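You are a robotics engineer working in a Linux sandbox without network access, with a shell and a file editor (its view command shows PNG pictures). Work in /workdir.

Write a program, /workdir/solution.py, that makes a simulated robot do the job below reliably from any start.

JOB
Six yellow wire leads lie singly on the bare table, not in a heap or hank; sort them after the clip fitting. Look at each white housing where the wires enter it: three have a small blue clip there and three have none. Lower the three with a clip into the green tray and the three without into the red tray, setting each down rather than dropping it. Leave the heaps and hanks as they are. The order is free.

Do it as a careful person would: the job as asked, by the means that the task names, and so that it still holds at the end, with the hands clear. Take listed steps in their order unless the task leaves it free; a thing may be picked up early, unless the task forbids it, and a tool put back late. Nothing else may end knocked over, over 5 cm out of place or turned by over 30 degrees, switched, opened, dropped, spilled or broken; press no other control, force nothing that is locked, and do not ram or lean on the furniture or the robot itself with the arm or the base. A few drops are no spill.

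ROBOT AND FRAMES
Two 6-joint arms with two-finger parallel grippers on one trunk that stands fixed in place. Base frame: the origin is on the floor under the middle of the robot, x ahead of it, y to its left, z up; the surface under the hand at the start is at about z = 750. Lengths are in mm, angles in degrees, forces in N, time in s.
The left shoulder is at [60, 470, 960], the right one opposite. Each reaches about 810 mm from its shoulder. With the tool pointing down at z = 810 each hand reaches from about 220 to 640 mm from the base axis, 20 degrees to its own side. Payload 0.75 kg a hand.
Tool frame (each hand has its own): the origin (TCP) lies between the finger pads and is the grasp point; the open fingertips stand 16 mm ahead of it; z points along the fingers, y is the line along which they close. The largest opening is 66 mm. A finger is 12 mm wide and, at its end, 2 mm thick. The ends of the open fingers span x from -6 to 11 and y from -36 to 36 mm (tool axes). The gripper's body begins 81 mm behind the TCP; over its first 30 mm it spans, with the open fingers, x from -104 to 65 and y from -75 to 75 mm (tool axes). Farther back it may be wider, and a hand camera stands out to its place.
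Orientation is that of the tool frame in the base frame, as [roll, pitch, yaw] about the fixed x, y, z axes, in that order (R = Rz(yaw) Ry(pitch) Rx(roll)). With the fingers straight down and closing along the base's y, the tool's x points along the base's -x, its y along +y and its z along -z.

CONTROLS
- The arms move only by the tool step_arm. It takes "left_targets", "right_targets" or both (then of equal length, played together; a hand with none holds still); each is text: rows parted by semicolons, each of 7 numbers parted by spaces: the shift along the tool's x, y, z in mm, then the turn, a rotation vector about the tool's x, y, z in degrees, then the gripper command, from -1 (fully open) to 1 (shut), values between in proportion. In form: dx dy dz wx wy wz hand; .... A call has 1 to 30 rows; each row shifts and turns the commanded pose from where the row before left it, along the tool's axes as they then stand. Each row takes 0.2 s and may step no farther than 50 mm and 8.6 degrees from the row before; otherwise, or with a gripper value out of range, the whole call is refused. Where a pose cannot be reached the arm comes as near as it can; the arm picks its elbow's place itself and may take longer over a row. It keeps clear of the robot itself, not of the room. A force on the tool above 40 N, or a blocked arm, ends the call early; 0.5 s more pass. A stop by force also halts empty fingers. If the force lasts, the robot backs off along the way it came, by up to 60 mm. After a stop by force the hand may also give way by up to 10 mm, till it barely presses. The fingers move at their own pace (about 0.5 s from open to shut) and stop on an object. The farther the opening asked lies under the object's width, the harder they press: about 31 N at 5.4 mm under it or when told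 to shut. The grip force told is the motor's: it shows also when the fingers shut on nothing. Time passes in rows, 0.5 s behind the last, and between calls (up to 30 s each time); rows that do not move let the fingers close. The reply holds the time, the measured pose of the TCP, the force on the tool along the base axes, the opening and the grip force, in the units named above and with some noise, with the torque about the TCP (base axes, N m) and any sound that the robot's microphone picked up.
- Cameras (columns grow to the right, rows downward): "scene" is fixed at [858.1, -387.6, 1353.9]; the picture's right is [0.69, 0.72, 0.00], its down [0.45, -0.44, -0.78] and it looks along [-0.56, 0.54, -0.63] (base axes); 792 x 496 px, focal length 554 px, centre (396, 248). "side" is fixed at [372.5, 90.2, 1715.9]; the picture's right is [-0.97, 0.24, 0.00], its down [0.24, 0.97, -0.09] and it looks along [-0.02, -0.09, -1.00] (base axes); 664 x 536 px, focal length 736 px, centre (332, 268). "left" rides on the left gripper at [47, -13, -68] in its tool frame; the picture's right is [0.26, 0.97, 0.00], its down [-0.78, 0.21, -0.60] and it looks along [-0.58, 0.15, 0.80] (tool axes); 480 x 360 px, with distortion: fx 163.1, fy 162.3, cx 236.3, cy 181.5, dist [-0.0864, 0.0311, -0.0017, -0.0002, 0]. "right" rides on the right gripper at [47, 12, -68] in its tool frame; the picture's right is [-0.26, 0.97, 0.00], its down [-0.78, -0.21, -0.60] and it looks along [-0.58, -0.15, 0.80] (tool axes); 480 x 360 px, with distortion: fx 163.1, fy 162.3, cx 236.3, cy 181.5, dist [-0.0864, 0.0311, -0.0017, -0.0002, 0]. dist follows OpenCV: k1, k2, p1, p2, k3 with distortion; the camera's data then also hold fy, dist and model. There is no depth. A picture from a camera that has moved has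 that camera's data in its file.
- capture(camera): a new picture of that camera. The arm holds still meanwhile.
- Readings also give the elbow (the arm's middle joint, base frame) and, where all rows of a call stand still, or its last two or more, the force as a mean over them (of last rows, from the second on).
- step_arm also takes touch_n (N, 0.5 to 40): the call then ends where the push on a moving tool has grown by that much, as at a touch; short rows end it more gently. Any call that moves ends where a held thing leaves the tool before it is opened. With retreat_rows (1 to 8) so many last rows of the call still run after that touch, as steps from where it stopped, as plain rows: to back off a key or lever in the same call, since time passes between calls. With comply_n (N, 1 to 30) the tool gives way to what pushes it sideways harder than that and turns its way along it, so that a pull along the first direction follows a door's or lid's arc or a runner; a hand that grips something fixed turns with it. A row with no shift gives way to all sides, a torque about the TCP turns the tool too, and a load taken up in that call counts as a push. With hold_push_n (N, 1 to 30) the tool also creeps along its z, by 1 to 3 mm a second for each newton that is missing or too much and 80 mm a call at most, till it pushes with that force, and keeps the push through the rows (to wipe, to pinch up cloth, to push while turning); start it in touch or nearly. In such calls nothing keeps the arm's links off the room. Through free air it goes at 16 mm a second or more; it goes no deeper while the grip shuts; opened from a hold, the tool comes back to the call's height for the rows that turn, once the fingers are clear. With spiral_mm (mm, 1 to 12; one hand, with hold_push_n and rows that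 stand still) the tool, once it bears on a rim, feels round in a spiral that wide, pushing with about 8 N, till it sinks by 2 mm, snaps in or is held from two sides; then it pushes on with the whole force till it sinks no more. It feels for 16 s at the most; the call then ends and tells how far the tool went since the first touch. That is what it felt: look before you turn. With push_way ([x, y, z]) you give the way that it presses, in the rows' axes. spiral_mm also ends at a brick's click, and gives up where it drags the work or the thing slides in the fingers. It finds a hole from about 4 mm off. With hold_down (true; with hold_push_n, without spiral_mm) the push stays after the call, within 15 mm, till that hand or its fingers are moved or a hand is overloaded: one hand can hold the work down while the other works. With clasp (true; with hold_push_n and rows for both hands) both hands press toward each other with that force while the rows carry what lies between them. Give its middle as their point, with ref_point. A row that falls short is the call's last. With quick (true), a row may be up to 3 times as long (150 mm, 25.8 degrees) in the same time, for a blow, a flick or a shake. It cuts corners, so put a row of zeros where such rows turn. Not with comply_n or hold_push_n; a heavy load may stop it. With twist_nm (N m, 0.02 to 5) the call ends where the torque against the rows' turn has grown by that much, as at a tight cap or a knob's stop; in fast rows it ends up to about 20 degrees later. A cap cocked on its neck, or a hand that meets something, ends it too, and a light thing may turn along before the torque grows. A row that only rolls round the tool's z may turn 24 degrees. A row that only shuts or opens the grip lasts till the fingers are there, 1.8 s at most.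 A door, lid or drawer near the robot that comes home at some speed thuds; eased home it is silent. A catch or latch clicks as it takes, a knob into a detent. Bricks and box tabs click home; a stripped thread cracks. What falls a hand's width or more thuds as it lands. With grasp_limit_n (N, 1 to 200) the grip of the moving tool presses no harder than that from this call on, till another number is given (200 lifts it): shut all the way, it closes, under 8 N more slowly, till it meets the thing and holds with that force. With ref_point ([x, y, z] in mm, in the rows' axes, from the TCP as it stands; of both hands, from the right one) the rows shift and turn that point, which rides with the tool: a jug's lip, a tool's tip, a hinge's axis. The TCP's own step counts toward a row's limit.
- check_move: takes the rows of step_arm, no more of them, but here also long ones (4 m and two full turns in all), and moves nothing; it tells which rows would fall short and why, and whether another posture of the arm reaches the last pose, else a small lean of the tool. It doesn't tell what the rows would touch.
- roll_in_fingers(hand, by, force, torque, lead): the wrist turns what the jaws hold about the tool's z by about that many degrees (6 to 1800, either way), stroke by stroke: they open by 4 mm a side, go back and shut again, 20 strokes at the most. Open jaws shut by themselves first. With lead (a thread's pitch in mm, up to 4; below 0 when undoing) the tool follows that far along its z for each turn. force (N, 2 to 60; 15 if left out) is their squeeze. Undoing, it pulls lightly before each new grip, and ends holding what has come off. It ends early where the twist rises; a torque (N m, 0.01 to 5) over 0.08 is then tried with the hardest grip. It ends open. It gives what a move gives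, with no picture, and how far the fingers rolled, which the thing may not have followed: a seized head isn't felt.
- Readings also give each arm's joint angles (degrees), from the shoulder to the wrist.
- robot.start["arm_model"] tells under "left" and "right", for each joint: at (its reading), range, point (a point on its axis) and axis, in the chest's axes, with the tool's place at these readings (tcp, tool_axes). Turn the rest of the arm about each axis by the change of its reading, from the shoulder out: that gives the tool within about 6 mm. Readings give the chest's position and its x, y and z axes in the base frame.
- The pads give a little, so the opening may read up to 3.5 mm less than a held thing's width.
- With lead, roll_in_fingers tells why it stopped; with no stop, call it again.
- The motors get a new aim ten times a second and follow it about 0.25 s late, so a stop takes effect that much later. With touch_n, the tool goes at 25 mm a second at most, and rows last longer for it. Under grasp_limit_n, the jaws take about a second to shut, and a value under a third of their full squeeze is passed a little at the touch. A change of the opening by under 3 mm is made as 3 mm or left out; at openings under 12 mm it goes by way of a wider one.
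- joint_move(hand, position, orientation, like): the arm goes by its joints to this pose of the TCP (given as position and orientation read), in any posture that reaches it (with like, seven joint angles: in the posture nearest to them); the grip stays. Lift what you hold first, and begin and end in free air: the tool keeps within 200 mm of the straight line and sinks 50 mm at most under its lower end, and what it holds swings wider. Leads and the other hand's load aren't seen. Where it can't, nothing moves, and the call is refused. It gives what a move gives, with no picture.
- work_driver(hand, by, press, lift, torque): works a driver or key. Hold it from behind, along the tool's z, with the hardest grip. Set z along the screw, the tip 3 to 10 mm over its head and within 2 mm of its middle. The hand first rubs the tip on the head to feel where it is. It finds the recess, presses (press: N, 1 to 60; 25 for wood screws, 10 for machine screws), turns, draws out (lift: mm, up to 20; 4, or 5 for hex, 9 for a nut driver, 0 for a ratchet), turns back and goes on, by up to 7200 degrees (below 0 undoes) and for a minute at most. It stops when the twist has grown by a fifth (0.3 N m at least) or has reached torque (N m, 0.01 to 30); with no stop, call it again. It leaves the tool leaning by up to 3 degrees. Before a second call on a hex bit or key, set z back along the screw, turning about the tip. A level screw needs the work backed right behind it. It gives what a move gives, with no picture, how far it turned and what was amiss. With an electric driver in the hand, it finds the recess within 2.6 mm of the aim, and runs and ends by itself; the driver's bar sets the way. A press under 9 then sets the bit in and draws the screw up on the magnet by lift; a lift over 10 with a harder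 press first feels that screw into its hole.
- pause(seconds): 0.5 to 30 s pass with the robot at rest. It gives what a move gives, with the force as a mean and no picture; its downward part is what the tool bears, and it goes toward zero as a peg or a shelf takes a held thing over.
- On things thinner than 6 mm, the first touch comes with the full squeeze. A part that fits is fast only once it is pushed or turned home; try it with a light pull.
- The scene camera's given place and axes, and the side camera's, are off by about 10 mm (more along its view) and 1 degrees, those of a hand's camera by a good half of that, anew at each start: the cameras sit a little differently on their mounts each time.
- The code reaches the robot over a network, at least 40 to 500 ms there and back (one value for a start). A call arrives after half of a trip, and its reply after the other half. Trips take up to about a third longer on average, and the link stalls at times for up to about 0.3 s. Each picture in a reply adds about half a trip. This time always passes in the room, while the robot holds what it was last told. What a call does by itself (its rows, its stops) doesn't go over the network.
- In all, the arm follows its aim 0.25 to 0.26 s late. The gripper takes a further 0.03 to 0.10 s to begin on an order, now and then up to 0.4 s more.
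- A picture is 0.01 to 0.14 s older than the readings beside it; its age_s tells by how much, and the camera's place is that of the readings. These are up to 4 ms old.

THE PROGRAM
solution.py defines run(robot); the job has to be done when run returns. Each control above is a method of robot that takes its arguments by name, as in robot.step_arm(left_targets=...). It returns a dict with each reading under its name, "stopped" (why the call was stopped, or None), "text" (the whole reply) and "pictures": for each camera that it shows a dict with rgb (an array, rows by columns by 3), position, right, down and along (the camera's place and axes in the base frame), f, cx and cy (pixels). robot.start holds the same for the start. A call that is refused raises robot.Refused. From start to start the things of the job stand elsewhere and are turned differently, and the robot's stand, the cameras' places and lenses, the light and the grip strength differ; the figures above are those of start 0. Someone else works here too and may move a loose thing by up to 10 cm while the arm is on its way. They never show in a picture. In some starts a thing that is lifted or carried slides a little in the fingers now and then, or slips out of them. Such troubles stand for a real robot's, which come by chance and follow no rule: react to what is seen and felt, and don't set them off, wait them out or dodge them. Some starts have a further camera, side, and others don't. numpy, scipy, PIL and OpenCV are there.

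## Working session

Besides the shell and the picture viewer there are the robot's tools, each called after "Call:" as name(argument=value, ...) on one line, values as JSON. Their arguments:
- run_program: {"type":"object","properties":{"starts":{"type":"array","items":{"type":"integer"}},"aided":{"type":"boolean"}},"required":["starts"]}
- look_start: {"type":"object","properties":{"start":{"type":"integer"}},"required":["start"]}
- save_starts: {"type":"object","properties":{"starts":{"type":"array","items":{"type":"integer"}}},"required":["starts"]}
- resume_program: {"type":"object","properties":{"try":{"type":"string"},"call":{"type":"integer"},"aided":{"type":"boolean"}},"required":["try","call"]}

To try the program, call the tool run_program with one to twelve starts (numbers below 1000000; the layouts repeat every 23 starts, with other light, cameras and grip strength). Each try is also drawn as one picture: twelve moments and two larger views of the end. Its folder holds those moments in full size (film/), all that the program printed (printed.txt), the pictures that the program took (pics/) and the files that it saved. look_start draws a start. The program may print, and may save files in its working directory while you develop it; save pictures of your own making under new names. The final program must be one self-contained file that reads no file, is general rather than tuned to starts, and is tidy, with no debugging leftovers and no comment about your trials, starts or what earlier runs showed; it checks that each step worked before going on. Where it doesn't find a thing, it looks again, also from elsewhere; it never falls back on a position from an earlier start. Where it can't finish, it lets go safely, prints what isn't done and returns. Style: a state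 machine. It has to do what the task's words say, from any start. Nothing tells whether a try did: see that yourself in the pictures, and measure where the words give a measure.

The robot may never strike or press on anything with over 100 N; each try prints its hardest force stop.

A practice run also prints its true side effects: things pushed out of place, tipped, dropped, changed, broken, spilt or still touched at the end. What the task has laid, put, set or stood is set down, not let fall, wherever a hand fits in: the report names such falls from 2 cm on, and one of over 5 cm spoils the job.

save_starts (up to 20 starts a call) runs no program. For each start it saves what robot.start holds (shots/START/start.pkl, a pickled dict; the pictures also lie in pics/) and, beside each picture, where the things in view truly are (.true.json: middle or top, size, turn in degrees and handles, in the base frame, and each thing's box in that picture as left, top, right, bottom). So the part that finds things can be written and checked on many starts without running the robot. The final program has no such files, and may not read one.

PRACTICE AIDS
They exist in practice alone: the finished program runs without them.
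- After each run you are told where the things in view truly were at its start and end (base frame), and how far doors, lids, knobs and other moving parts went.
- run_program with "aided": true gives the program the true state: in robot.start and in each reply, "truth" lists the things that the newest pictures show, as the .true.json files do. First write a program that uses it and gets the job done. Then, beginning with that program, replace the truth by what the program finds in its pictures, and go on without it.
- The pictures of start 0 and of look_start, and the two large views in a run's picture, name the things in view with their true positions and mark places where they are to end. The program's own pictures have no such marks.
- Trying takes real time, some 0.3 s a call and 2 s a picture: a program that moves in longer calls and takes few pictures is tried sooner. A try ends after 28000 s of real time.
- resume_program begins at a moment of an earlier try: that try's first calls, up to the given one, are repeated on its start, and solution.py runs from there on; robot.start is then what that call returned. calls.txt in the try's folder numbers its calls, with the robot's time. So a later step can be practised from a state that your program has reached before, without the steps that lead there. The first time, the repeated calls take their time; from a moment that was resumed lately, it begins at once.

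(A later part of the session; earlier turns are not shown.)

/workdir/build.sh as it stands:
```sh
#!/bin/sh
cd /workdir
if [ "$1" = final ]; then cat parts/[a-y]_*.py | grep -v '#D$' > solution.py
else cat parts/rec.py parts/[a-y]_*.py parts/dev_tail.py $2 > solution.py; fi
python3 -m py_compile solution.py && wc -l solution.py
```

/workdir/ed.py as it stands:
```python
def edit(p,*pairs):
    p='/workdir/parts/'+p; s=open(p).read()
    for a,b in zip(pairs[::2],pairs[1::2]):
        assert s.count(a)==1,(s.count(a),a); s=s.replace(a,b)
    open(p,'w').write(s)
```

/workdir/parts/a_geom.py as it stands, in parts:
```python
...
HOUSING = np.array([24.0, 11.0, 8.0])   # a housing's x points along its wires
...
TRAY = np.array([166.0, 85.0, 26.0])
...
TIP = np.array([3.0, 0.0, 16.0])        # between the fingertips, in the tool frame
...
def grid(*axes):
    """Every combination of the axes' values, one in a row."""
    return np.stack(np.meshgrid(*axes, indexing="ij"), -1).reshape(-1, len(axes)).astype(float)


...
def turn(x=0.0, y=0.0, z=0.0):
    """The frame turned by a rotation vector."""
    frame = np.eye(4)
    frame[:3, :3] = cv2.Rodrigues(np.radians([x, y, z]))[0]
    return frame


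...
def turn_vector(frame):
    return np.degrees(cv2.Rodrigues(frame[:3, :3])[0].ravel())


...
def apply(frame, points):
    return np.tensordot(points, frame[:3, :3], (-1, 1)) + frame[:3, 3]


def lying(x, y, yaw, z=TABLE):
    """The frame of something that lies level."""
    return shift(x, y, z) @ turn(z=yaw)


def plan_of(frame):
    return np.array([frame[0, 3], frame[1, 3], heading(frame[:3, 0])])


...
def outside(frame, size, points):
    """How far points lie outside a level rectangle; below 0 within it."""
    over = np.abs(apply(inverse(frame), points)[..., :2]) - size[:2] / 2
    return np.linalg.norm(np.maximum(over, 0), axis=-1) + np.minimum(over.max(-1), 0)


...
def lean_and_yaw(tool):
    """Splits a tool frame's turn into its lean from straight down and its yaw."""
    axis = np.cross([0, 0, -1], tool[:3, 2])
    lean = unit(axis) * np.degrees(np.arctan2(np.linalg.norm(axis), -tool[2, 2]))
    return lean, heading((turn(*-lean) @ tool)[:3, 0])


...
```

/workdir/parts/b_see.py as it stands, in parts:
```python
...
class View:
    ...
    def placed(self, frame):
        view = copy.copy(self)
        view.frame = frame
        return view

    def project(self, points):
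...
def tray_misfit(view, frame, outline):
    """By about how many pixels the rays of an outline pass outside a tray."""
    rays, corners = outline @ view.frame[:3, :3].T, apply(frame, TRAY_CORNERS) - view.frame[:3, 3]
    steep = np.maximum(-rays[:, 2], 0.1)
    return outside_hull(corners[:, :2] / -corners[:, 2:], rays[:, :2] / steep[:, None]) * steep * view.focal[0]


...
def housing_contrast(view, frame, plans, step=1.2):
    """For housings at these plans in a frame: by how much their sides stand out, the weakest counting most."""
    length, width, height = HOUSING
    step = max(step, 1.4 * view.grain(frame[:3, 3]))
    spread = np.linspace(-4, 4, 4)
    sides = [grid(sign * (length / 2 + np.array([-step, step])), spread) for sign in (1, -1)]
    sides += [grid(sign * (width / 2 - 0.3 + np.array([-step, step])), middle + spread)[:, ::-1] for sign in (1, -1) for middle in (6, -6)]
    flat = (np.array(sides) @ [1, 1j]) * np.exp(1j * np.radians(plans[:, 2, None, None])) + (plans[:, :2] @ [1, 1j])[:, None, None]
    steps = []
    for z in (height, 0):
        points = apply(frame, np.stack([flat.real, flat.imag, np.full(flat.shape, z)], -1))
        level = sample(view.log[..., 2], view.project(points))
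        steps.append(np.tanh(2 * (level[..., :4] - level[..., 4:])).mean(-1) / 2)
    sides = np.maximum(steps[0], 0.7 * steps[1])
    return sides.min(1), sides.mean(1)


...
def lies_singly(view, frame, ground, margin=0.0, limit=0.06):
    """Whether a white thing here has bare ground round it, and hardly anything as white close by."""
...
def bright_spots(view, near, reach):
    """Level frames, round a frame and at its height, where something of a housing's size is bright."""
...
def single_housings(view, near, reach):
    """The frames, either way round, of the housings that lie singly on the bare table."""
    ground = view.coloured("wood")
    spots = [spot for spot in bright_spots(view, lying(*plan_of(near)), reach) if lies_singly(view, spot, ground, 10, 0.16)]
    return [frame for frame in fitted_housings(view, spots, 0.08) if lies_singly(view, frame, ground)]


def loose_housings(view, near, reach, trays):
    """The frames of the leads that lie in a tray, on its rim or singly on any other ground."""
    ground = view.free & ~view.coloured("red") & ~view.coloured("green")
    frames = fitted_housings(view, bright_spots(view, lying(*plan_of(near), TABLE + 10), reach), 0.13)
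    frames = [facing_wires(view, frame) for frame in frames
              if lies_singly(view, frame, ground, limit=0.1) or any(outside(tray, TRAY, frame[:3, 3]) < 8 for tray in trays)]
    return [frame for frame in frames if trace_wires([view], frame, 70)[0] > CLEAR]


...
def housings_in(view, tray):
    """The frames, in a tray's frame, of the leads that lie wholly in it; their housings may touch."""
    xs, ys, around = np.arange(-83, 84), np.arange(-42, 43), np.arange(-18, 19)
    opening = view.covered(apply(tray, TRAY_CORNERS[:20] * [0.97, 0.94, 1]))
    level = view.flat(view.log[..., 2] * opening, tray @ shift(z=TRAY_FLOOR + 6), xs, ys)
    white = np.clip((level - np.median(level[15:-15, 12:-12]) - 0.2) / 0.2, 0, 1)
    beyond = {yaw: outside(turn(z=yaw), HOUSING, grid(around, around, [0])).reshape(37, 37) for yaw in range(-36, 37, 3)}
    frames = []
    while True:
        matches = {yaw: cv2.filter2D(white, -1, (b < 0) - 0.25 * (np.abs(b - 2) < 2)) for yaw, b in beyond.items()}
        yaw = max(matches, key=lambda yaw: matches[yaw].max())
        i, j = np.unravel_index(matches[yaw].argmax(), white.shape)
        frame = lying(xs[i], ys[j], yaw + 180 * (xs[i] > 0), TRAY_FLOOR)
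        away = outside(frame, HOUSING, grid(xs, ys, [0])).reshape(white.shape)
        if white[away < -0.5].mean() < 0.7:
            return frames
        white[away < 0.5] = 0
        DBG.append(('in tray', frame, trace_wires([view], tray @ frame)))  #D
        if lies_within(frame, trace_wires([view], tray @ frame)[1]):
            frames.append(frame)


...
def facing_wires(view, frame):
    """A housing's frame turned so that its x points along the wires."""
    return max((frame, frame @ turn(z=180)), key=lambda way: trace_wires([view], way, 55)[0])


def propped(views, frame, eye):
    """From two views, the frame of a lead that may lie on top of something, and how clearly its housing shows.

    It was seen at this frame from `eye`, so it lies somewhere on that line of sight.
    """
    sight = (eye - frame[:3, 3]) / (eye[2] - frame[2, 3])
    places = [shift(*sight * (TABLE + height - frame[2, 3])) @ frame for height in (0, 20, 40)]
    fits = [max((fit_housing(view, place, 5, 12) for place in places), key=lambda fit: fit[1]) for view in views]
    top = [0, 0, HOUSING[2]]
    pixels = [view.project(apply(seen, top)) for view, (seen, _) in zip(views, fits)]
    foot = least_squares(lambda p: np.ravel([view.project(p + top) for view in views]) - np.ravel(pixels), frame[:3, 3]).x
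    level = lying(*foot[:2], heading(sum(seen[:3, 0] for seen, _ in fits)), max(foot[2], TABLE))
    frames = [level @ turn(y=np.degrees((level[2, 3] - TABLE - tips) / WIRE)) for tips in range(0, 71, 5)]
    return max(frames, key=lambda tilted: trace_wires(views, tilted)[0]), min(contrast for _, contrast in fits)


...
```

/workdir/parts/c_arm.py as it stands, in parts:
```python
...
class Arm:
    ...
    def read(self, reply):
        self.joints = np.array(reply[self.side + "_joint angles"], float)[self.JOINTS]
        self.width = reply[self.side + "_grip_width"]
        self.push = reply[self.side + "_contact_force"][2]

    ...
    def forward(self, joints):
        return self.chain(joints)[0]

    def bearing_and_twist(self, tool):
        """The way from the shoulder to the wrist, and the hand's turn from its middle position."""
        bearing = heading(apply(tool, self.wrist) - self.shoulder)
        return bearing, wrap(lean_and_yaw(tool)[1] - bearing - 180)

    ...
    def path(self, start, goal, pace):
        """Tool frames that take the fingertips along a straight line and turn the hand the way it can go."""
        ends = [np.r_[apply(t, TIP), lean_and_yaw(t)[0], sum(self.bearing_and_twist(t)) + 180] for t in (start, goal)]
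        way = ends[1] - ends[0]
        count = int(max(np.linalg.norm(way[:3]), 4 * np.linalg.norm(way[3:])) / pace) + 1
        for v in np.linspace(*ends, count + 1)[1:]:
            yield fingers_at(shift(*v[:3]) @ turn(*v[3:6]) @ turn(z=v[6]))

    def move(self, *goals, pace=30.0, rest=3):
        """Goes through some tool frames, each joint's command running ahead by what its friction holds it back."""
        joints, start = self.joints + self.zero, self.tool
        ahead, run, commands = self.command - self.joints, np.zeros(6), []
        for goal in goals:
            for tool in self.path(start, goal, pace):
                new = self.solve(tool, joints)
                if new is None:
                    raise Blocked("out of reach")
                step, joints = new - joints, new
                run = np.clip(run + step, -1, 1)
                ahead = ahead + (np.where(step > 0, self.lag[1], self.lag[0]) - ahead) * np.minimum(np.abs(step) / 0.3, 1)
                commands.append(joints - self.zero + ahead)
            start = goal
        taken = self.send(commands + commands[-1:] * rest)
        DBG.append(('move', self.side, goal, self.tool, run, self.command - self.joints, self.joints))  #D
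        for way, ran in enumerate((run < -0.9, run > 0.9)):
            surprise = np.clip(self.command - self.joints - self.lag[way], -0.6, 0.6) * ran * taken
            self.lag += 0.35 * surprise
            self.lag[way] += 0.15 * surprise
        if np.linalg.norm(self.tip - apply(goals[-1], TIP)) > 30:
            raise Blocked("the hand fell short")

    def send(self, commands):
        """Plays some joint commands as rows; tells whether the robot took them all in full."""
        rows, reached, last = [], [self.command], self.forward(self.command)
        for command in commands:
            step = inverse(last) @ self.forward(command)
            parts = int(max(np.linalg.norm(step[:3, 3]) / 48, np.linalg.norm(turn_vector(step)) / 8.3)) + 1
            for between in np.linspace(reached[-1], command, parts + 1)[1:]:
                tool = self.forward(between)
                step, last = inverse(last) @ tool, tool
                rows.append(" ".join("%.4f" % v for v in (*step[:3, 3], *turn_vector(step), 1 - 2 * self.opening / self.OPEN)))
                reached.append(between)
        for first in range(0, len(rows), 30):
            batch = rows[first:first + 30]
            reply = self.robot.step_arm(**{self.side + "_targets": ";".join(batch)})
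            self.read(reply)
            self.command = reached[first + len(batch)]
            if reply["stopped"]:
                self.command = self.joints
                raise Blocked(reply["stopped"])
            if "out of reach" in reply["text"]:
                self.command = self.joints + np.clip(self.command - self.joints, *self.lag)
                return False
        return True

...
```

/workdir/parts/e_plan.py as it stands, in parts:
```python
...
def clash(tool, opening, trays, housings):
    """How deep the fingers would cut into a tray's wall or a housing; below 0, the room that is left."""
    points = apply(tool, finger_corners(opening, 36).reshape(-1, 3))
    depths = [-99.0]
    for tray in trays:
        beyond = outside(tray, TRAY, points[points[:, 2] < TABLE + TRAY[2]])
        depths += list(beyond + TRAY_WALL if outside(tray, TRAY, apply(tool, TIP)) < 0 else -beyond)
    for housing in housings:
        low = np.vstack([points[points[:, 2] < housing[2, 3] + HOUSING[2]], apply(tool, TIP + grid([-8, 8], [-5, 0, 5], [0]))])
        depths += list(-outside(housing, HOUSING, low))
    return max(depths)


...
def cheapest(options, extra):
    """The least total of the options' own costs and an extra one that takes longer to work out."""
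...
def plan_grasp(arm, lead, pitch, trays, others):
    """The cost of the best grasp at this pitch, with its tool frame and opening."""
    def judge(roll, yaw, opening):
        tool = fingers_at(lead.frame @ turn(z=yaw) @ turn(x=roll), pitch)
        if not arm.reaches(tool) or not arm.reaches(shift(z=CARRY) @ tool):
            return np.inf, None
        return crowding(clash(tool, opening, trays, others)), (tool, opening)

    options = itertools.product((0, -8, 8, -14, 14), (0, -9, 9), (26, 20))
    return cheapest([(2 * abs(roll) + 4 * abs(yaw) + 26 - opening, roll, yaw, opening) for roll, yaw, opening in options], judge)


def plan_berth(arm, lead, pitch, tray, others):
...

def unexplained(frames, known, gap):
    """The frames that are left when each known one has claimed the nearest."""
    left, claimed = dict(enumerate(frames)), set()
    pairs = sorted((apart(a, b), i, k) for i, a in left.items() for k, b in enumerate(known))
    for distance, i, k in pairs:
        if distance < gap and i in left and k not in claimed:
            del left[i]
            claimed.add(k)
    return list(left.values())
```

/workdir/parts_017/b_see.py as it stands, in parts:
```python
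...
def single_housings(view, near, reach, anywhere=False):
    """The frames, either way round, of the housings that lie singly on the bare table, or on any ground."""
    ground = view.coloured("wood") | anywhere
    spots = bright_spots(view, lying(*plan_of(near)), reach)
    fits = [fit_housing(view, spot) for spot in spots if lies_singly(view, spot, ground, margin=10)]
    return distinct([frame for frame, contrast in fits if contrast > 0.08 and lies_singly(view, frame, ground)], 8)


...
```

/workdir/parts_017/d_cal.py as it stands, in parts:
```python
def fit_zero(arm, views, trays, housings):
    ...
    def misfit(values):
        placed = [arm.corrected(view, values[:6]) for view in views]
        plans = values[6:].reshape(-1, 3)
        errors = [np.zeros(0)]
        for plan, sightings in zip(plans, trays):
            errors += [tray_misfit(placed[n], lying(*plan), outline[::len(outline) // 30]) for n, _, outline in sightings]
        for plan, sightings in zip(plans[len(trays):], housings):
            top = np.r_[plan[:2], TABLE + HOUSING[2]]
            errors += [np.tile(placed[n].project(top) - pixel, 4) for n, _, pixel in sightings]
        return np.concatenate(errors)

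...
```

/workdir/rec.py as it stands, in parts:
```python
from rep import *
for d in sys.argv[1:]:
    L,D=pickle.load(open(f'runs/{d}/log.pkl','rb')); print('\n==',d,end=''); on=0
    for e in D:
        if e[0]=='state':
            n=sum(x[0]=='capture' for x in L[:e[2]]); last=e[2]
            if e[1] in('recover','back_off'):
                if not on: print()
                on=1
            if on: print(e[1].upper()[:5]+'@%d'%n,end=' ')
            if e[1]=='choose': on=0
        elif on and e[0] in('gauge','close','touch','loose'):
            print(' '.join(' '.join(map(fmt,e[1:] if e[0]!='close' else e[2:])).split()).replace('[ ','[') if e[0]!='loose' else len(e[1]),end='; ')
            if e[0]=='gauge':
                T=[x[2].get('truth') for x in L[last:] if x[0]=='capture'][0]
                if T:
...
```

```bash
cd /workdir && sed -n 860,1260p solution.py
```

```text
        self.troubles += 1
        if self.troubles > 30:
            raise Unfinished(what)
        print("Trying again:", what)

    def look_again(self, why):
        """The state that looks for the lead anew; after several tries, the other leads go first."""
        self.trouble(why)
        self.lead.tries += 1
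        if self.lead.tries > 3:
            self.passed.append(self.lead.frame)
            return self.choose
        return self.inspect if self.lead.eye is None else self.recover

    def use(self, arm):
        if self.arm not in (None, arm):
            self.arm.park()
        self.arm = arm

    def nearest_arm(self, frame):
        return min(self.arms, key=lambda arm: np.linalg.norm(arm.shoulder - frame[:3, 3]))

    def yaw_for(self, point, twist):
        """The hand's yaw over a point, with its wrist turned from the middle by a twist."""
        return heading(point - self.arm.shoulder) + 180 + self.arm.sign * twist

    def across(self, frame, twist, give=45):
        """The hand's yaw, near a twist, at which a lead lies across the picture whichever way it points."""
        wanted = self.yaw_for(frame[:3, 3], twist)
        return wanted + np.clip(wrap(plan_of(frame)[2] + 90 - wanted, 180), -give, give)

    def look_at(self, point, distance, yaw, ahead=0.0, aside=0.0):
        self.arm.travel(self.arm.viewpoint(point + apply(turn(z=yaw), [ahead, aside, 0]), distance, yaw))
        self.arm.grip(Arm.OPEN)
        return self.arm.look()

    def overview(self, outlook):
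        """A picture of the table from a fixed camera, or from high up with a hand's."""
        if isinstance(outlook, str):
            self.use(None)
            return View(self.robot.capture(camera=outlook)["pictures"][outlook])
        twist, arm = outlook
        self.use(arm)
        point = np.array([420, arm.sign * 130, TABLE])
        return self.look_at(point, 340, self.yaw_for(point, twist))

    def note_tray(self, view, colour):
        """Brings a tray's frame up to date from a view; tells whether that shows it."""
        old = self.trays.get(colour)
        found = find_tray(view, colour, old)
        if found is not None:
            flipped = old is not None and found[0][:3, 0] @ old[:3, 0] < 0
            self.trays[colour] = found[0] @ turn(z=180 * flipped)
        return found is not None

    def note_trays(self, view):
        return [colour for colour in self.sorted if self.note_tray(view, colour)]

    def note_spots(self, frames):
        frames = unexplained(frames, self.passed, 25)
        self.spots = frames + unexplained(self.spots, frames, 30)

    def in_tray(self, colour):
        return [self.trays[colour] @ berth for berth in self.sorted[colour]]

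    def all_sorted(self):
        return all(len(berths) >= EACH for berths in self.sorted.values())

    def others(self):
        return self.spots + self.in_tray("red") + self.in_tray("green")

    def place(self):
        """Where the lead in hand is to lie."""
        return shift(z=self.lead.felt) @ self.trays[self.lead.colour] @ self.lead.berth

    def let_go(self):
        self.arm.grip(RELEASE)
        self.arm.move(self.arm.tool @ shift(z=-CARRY), pace=8, rest=0)

    # ---- states: finding things

    def survey(self):
        """Finds both trays."""
        for arm in self.arms:
            arm.park()
        self.arm, seen = None, set()
        for outlook in self.outlooks:
            seen.update(self.note_trays(self.overview(outlook)))
            if len(seen) == len(self.sorted):
                return self.calibrate
        raise Unfinished("a tray isn't to be seen")

    def calibrate(self):
        """A hand looks at the tray on its side, and the table before it, from places far apart."""
        if not self.uncalibrated:
            return self.choose
        arm = self.uncalibrated[0]
        self.use(arm)
        colour = min(self.trays, key=lambda c: np.linalg.norm(self.trays[c][:3, 3] - arm.shoulder))
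        middle = self.trays[colour][:3, 3] - [70, 0, 0]
        views = []
        for twist, distance, aside in ((0, 320, -90), (0, 280, 90), (-75, 300, 0), (30, 230, 0), (85, 300, 70), (85, 300, -70)):
            yaw = self.yaw_for(middle, twist + 10 * (self.troubles % 5))
            views.append(self.look_at(middle, distance, yaw, aside=aside))
        agreed = calibrate(arm, views, self.trays)
        for view in (arm.corrected(view, arm.zero) for view in views):
            self.note_tray(view, colour)
            if agreed:
                self.note_spots([f for f in single_housings(view, view.frame, 280) if self.nearest_arm(f) is arm])
        if agreed:
            self.uncalibrated.remove(arm)
        else:
            self.trouble(f"the {arm.side} hand's pictures don't agree")
        return self.calibrate

    def choose(self):
        self.lead = None
        if self.all_sorted():
            return self.count
        if not self.spots:
            return self.search
        self.spots.sort(key=lambda spot: spot[0, 3] + 160 * (self.nearest_arm(spot) is not self.arm))
        self.use(self.nearest_arm(self.spots[0]))
        self.lead = Lead(self.spots.pop(0))
        return self.inspect

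    def search(self):
        """Looks all over the table, and round the trays, for the leads that are still missing."""
        if not self.unsearched:
            raise Unfinished("no further single lead is to be seen")
        outlook, self.passed = self.unsearched.pop(0), []
        if outlook in self.trays:
            self.lead = Lead(self.trays[outlook])
            self.use(self.nearest_arm(self.lead.frame))
            return self.recover
        self.note_spots(single_housings(self.overview(outlook), lying(400, 0, 0), 400))
        return self.choose

    def inspect(self):
        """Looks at the whole lead from above, to see how its wires run."""
        lead = self.lead
        for twist, aside in ((110, 0), (110, 110), (110, -110), (-110, 0)):
            view = self.look_at(lead.frame[:3, 3], 240, self.across(lead.frame, twist), aside=aside)
            self.note_trays(view)
            seen = sorted(single_housings(view, lead.frame, 140), key=lambda frame: apart(frame, lead.frame))
            here = bool(seen) and apart(seen[0], lead.frame) < 40
            self.note_spots(seen[here:])
            if here:
                lead.frame = facing_wires(view, seen[0])
                clearness, lead.bend = trace_wires([view], lead.frame)
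                if clearness > CLEAR:
                    self.spots = unexplained(self.spots, [lead.frame], 15)
                    return self.read_clip
        self.passed.append(lead.frame)
        return self.choose

    def read_clip(self):
        """Looks closely at the housing from the side where the wires enter it."""
        arm, lead = self.arm, self.lead
        arm.grip(40)
        for back, aside in ((15, 0), (45, 0), (20, 40), (20, -40)):
            above = lead.frame @ shift(-back, aside, 45 + 25 * (lead.tries % 3))
            arm.travel(arm.leaned(fingers_at(above), above[:3, 3]))
            view = arm.look()
            frame, contrast = fit_housing(view, fit_housing(view, lead.frame, 8, 10)[0], 2, 5)
            blue = blue_area(view, frame)
            if contrast > 0.1 and not 3 < blue < 9 and trace_wires([view], frame, 55)[0] > CLEAR:
                lead.bend -= plan_of(inverse(lead.frame) @ frame)[2]
                # One that has fallen may lie with its clip underneath.
                hidden = lead.colour == "green" or (self.troubles > 0 and len(self.sorted["red"]) >= EACH)
                lead.frame, lead.colour = frame, "green" if blue >= 9 or hidden else "red"
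                return self.plan
        return self.look_again("a close look didn't show the housing")

    # ---- states: moving a lead

    def plan(self):
        """Chooses the grasp together with the place in the tray."""
        arm, lead, tray = self.arm, self.lead, self.trays[self.lead.colour]
        handing = 1000 if self.nearest_arm(tray) is arm else 35   # the cost of leaving it to the other arm

        def judge(pitch):
            taking, grasp = plan_grasp(arm, lead, pitch, self.trays.values(), self.others())
            if grasp is None:
                return np.inf, None
            laying, berth = plan_berth(arm, lead, pitch, tray, self.in_tray(lead.colour))
            return taking + min(laying, handing), (pitch, *grasp, berth if laying < handing else None)

        berth = inverse(tray) @ lead.frame
        if lies_within(berth, lead.bend) and berth[2, 3] < TRAY[2] - HOUSING[2]:
            self.sorted[lead.colour].append(berth)
            return self.choose
        cost, plan = cheapest([(pitch ** 2 / 20, pitch) for pitch in range(-40, 41, 10)], judge)
        if plan is None or len(self.sorted[lead.colour]) >= EACH:
            self.passed.append(lead.frame)
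            return self.choose
        lead.pitch, lead.grasp, lead.opening, lead.berth = plan
        return self.grasp

    def grasp(self):
        arm, lead = self.arm, self.lead
        height = lead.frame[2, 3] - TABLE
        arm.grip(lead.opening)
        arm.move(shift(z=CARRY) @ lead.grasp, pace=15, rest=0)
        felt = arm.touch_down(lead.grasp, depth=10 if height < 12 else 0)
        # The hand's shadow can hide the housing, so the picture isn't believed twice running.
        lead.doubted = not lead.doubted and not shows_housing(arm.look(), lead.frame)
        if felt < 13 and not lead.doubted:
            arm.grip(0)
        if not arm.holds():
            arm.grip(lead.opening)
            return self.look_again("the housing wasn't found between the fingers")
        if lead.eye is None:
            lead.felt = felt
        arm.move(shift(z=felt + 7) @ lead.grasp, pace=5, rest=0)
        lifted = carried(lying(*plan_of(lead.frame), TABLE + lead.felt + max(height - 25, 2)), lead.pitch)
        arm.move(arm.leaned(lifted, apply(lifted, TIP)), pace=10, rest=1)
        if not arm.holds():
            raise Blocked("the lead slipped out")
        return self.hand_over if lead.berth is None else self.carry

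    def carry(self):
        """Takes the lead to just before the tray's end, where the camera sees that end."""
        arm = self.arm
        before = carried(self.place() @ shift(x=-36), self.lead.pitch)
        before[2, 3] += self.place()[2, 3] + CARRY - apply(before, TIP)[2]
        clear = shift(x=max(0, TURNING - arm.tip[0])) @ arm.tool
        arm.move(*(arm.leaned(tool, apply(tool, TIP)) for tool in (clear, before)), pace=20)
        if not arm.holds():
            raise Blocked("the lead slipped out")
        return self.line_up

    def line_up(self):
        """Checks that the tray stands where it did."""
        arm, lead = self.arm, self.lead
        expected = self.place()
        for rise in (50, 80, 90, None):
            if self.note_tray(arm.look(), lead.colour):
                break
            if rise is None:
                self.trouble(f"the {lead.colour} tray isn't where it was")
                return self.put_back
            arm.rise(rise)
        if apart(expected, self.place()) < 15 and arm.reaches(fingers_at(self.place(), lead.pitch), slack=12):
            return self.set_down
        self.trouble(f"the {lead.colour} tray isn't quite where it was")
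        _, lead.berth = plan_berth(arm, lead, lead.pitch, self.trays[lead.colour], self.in_tray(lead.colour))
        return self.put_back if lead.berth is None else self.carry

    def set_down(self):
        arm, lead, place = self.arm, self.lead, self.place()
        arm.move(carried(place @ shift(x=6), lead.pitch), pace=8, rest=1)
        arm.move(fingers_at(shift(z=17) @ place @ shift(x=4) @ turn(y=-3), lead.pitch), pace=8, rest=0)
        felt = arm.touch_down(fingers_at(place, lead.pitch))
        if felt > 13:
            self.trouble("the lead met the tray's rim")
            lead.berth = shift(*lead.berth[:2, 3] * [-0.04, -0.3]) @ lead.berth
            arm.rise(CARRY - felt)
            return self.carry
        if not arm.holds():
            raise Blocked("the lead slipped out")
        self.let_go()
        return self.verify

    def verify(self):
        """Checks from above that the tray has one lead more, and all of it."""
        lead = self.lead
        lead.frame, known = self.place(), self.sorted[lead.colour]
        middle = apply(lead.frame, [45, 0, 0])
        for yaw in (plan_of(lead.frame)[2], self.across(lead.frame, 0)):
            view = self.look_at(middle, 260, yaw)
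            if self.note_tray(view, lead.colour):
                seen = housings_in(view, self.trays[lead.colour])
                if len(seen) > len(known):
                    self.sorted[lead.colour] = seen[:len(known) + 1]
                    return self.choose
        self.trouble("the lead doesn't lie well in its tray")
        return self.recover

    def lay_on_table(self, frame):
        arm, lead = self.arm, self.lead
        place = shift(z=lead.felt) @ frame
        arm.move(arm.leaned(carried(place, lead.pitch), apply(place, [0, 0, CARRY])), pace=20)
        arm.touch_down(arm.leaned(fingers_at(place, lead.pitch), place[:3, 3]))
        self.let_go()
        lead.frame = frame

    def free_place(self, wanted):
        """The place on the table, near a frame, that is best for laying the lead down."""
        def cost(frame):
            along = apply(frame, grid(np.arange(-15, WIRE, 15), [0], [0]))
            room = [outside(tray, TRAY, along).min() for tray in self.trays.values()]
            room += [apart(frame, spot) - 50 for spot in self.spots]
            return apart(frame, wanted) + max(20 - min(room), 0) ** 2

        return min((lying(x, y, plan_of(wanted)[2]) for x, y in grid(range(260, 460, 15), range(-210, 211, 15))), key=cost)

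    def hand_over(self):
        """Lays the lead between the arms, for the one that reaches its tray."""
        lead, taker = self.lead, self.nearest_arm(self.trays[self.lead.colour])
        self.lay_on_table(self.free_place(lying(320, taker.sign * 20, plan_of(lead.frame)[2])))
        if taker is self.arm:
            raise Unfinished(f"the {lead.colour} tray is out of reach")
        self.use(taker)
        return self.recover

    # ---- states: after a mishap

    def put_back(self):
        self.lay_on_table(self.free_place(self.lead.frame))
        self.spots.append(self.lead.frame)
        self.lead = None
        return self.survey

    def back_off(self):
        """Gets clear after a move that ended early."""
        arm, lead = self.arm, self.lead
        if lead is None:
            return self.survey
        arm.read(self.robot.pause(seconds=1))
        if arm.holds():
            arm.rise(max(TABLE + lead.felt + CARRY - arm.tip[2], 8))
            return self.hand_over if lead.berth is None else self.carry
        if arm.opening <= RELEASE:
            lead.frame = lying(*arm.tip[:2], lean_and_yaw(arm.tool)[1])
            arm.grip(RELEASE + 3)
        return self.inspect if lead.colour is None else self.recover

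    def recover(self):
        """Looks for the lead round the place where the hand last had it."""
        lead = self.lead
        for twist, distance in ((0, 240), (110, 260), (-110, 260), (55, 300)):
            view = self.look_at(lead.frame[:3, 3], distance, self.across(lead.frame, twist))
            self.note_trays(view)
            seen = unexplained(loose_housings(view, lead.frame, distance - 130, self.trays.values()), self.others(), 25)
            if seen:
                nearest = min(seen, key=lambda frame: apart(frame, lead.frame))
                lead.colour = lead.colour if apart(nearest, lead.frame) < 70 else None
                lead.frame, lead.eye = nearest, view.frame[:3, 3]
                return self.gauge
        return self.choose

    def gauge(self):
        """Looks at the lead from either side, to see how high its housing and its wires lie."""
        lead = self.lead
        yaw = self.across(lead.frame, 0, give=90)
        middle = apply(lead.frame, [40, 0, 0])
        views = [self.look_at(middle, 230, yaw, ahead) for ahead in (-60, 40)]
        lead.frame, contrast = propped(views, lead.frame, lead.eye)
        clearness, lead.bend = trace_wires(views, lead.frame)
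        self.note_trays(views[-1])
        if contrast < 0.1 or clearness < CLEAR / 2:
            self.trouble("two views didn't agree on the lead")
            return self.recover
        return self.read_clip

    # ---- states: ending

    def count(self):
        """Counts the leads in both trays once more, and takes the hands away."""
        for colour in sorted(self.trays, key=lambda c: self.nearest_arm(self.trays[c]) is not self.arm):
            self.use(self.nearest_arm(self.trays[colour]))
            most = []
            for twist in (0, 110, -110):
                tray = self.trays[colour]
                view = self.look_at(tray[:3, 3], 250, self.across(tray, twist))
                if self.note_tray(view, colour):
                    most = max(most, housings_in(view, self.trays[colour]), key=len)
                if len(most) >= EACH:
                    break
            self.sorted[colour] = most
        self.use(None)
        return None if self.all_sorted() else self.choose

    def give_up(self):
        """Sets down what a hand still holds, and takes the hands away."""
        with contextlib.suppress(Blocked, self.robot.Refused):
            if self.lead and self.arm.holds():
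                self.lay_on_table(self.free_place(self.lead.frame))
        for arm in self.arms:
            with contextlib.suppress(Blocked, self.robot.Refused):
                arm.grip(max(arm.opening, RELEASE))
                arm.park()


def run(robot):
    sorter = Sorter(robot)
    try:
        sorter.run(sorter.survey)
        print("Done: three leads with a clip lie in the green tray, three without in the red one.")
    except Unfinished as reason:
        sorter.give_up()
        missing = [f"{EACH - len(berths)} in the {colour} tray" for colour, berths in sorter.sorted.items()]
        print(f"Not done, since {reason}. Leads still missing:", " and ".join(missing))
```

```bash
cd /workdir && head -5 parts/a_geom.py && tail -5 parts/e_plan.py | cat -A | cut -c1-100 && head -5 parts/f_job.py | cat -A | cut -c1-100 && awk 'length>120{print FILENAME": "FNR": "length}' solution.py; python3 -m pyflakes solution.py 2>&1 | head; cat parts/rec.py | head -20
```

```text
import contextlib
import copy
import itertools

import cv2
    for distance, i, k in pairs:$
        if distance < gap and i in left and k not in claimed:$
            del left[i]$
            claimed.add(k)$
    return list(left.values())$
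$
$
# ----------------------------------------------------------- state machine$
$
class Unfinished(Exception):$
solution.py: 267: 139
solution.py: 268: 131
solution.py: 334: 124
solution.py: 343: 125
solution.py: 359: 121
solution.py: 410: 122
solution.py: 601: 122
solution.py: 621: 127
solution.py: 688: 122
solution.py: 758: 127
solution.py: 792: 129
solution.py: 961: 128
solution.py: 1155: 123
python3.13: No module named pyflakes

import pickle
LOG=[];DBG=[]
class Rec:
    def __init__(s,robot):
        s._r=robot; s.start=robot.start; s.Refused=robot.Refused; LOG.append(('start',{},robot.start))
    def __getattr__(s,n):
        f=getattr(s._r,n)
        def g(**k):
            r=f(**k); LOG.append((n,k,r)); return r
        return g
```

```bash
cd /workdir && cp -r parts parts_bak_021 && cat > /tmp/e.py <<'EOF'
import sys; sys.path.insert(0,'/workdir')
from ed import edit
edit('a_geom.py', 'import contextlib\n', '''"""Sorts six single wire leads: those with a blue clip into the green tray, the others into the red one.

The job is a state machine (`Sorter`):

    survey -> calibrate -> choose -> inspect -> read_clip -> plan -> grasp
           -> carry -> line_up -> set_down -> verify -> choose ... -> count

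`search` looks for missing leads and `hand_over` passes one to the other arm by way of the table.
`back_off`, `put_back`, `recover` and `gauge` lead back into the cycle after a mishap.
Lengths are in mm and angles in degrees; a frame is a 4 x 4 matrix, in the base frame unless told otherwise.
"""
import contextlib
''')
edit('b_see.py',
'''    sides += [grid(sign * (width / 2 - 0.3 + np.array([-step, step])), middle + spread)[:, ::-1] for sign in (1, -1) for middle in (6, -6)]
    flat = (np.array(sides) @ [1, 1j]) * np.exp(1j * np.radians(plans[:, 2, None, None])) + (plans[:, :2] @ [1, 1j])[:, None, None]
''',
'''    sides += [grid(sign * (width / 2 - 0.3 + np.array([-step, step])), middle + spread)[:, ::-1]
              for sign in (1, -1) for middle in (6, -6)]
    turned = (np.array(sides) @ [1, 1j]) * np.exp(1j * np.radians(plans[:, 2, None, None]))
    flat = turned + (plans[:, :2] @ [1, 1j])[:, None, None]
''',
'''    spots = [spot for spot in bright_spots(view, lying(*plan_of(near)), reach) if lies_singly(view, spot, ground, 10, 0.16)]
''',
'''    spots = bright_spots(view, lying(*plan_of(near)), reach)
    spots = [spot for spot in spots if lies_singly(view, spot, ground, 10, 0.16)]
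''',
'''    frames = [facing_wires(view, frame) for frame in frames
              if lies_singly(view, frame, ground, limit=0.1) or any(outside(tray, TRAY, frame[:3, 3]) < 8 for tray in trays)]
''',
'''    frames = [facing_wires(view, frame) for frame in frames
              if lies_singly(view, frame, ground, limit=0.1)
              or any(outside(tray, TRAY, frame[:3, 3]) < 8 for tray in trays)]
''',
'''    beyond = {yaw: outside(turn(z=yaw), HOUSING, grid(around, around, [0])).reshape(37, 37) for yaw in range(-36, 37, 3)}
''',
'''    beyond = {yaw: outside(turn(z=yaw), HOUSING, grid(around, around, [0])).reshape(37, 37)
              for yaw in range(-36, 37, 3)}
''',
'''    pixels = [view.project(apply(seen, top)) for view, (seen, _) in zip(views, fits)]
    foot = least_squares(lambda p: np.ravel([view.project(p + top) for view in views]) - np.ravel(pixels), frame[:3, 3]).x
''',
'''    pixels = np.ravel([view.project(apply(seen, top)) for view, (seen, _) in zip(views, fits)])
    foot = least_squares(lambda p: np.ravel([view.project(p + top) for view in views]) - pixels, frame[:3, 3]).x
''')
edit('c_arm.py',
'''        ends = [np.r_[apply(t, TIP), lean_and_yaw(t)[0], sum(self.bearing_and_twist(t)) + 180] for t in (start, goal)]
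''' if False else '''                ahead = ahead + (np.where(step > 0, self.lag[1], self.lag[0]) - ahead) * np.minimum(np.abs(step) / 0.3, 1)
''',
'''                lag = np.where(step > 0, self.lag[1], self.lag[0])
                ahead = ahead + (lag - ahead) * np.minimum(np.abs(step) / 0.3, 1)
''',
'''        rows, reached, last = [], [self.command], self.forward(self.command)
''',
'''        rows, reached, last = [], [self.command], self.forward(self.command)
        hand = 1 - 2 * self.opening / self.OPEN
''',
'''*turn_vector(step), 1 - 2 * self.opening / self.OPEN)))''', '''*turn_vector(step), hand)))''')
edit('d_cal.py',
'''            errors += [tray_misfit(placed[n], lying(*plan), outline[::len(outline) // 30]) for n, _, outline in sightings]
''',
'''            errors += [tray_misfit(placed[n], lying(*plan), outline[::len(outline) // 30])
                       for n, _, outline in sightings]
''')
edit('e_plan.py',
'''    return cheapest([(2 * abs(roll) + 4 * abs(yaw) + 26 - opening, roll, yaw, opening) for roll, yaw, opening in options], judge)
''',
'''    return cheapest([(2 * abs(roll) + 4 * abs(yaw) + 26 - opening, roll, yaw, opening)
                     for roll, yaw, opening in options], judge)
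''',
'''judge)



def unexplained''', '''judge)


def unexplained''')
edit('f_job.py',
'''        for twist, distance, aside in ((0, 320, -90), (0, 280, 90), (-75, 300, 0), (30, 230, 0), (85, 300, 70), (85, 300, -70)):
''',
'''        for twist, distance, aside in ((0, 320, -90), (0, 280, 90), (-75, 300, 0),
                                       (30, 230, 0), (85, 300, 70), (85, 300, -70)):
''')
EOF
python3 /tmp/e.py; ./build.sh final; awk 'length>120{print FILENAME": "FNR": "length": "$0}' solution.py
python3 - <<'EOF'
import ast,re
src=open('/workdir/solution.py').read()
t=ast.parse(src)
names=set()
for n in ast.walk(t):
    if isinstance(n,(ast.FunctionDef,ast.ClassDef)): names.add(n.name)
    if isinstance(n,ast.Name) and isinstance(n.ctx,ast.Store): names.add(n.id)
    if isinstance(n,ast.Attribute) and isinstance(n.ctx,ast.Store): names.add(n.attr)
    if isinstance(n,ast.arg): names.add(n.arg)
print([n for n in names if len(re.findall(r'\b'+n+r'\b',src))<2])
EOF
```

```text
1273 solution.py
solution.py: 777: 127:         low = np.vstack([points[points[:, 2] < housing[2, 3] + HOUSING[2]], apply(tool, TIP + grid([-8, 8], [-5, 0, 5], [0]))])
solution.py: 1175: 123:         return min((lying(x, y, plan_of(wanted)[2]) for x, y in grid(range(260, 460, 15), range(-210, 211, 15))), key=cost)
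[]
```

```bash
cd /workdir && cat > /tmp/e.py <<'EOF'
import sys; sys.path.insert(0,'/workdir')
from ed import edit
edit('e_plan.py',
'''    depths = [-99.0]
''','''    between = apply(tool, TIP + grid([-8, 8], [-5, 0, 5], [0]))
    depths = [-99.0]
''',
'''HOUSING[2]], apply(tool, TIP + grid([-8, 8], [-5, 0, 5], [0]))])''','''HOUSING[2]], between])''')
edit('f_job.py',
'''        return min((lying(x, y, plan_of(wanted)[2]) for x, y in grid(range(260, 460, 15), range(-210, 211, 15))), key=cost)
''','''        places = grid(range(260, 460, 15), range(-210, 211, 15))
        return min((lying(x, y, plan_of(wanted)[2]) for x, y in places), key=cost)
''')
EOF
python3 /tmp/e.py; ./build.sh final; grep -n "DBG\|LOG\|pickle\|open(\|truth" solution.py; md5sum solution.py; cp solution.py final_v1.py
```

```text
1275 solution.py
e906fd0dd78e20277b282e34c1c00796  solution.py
```

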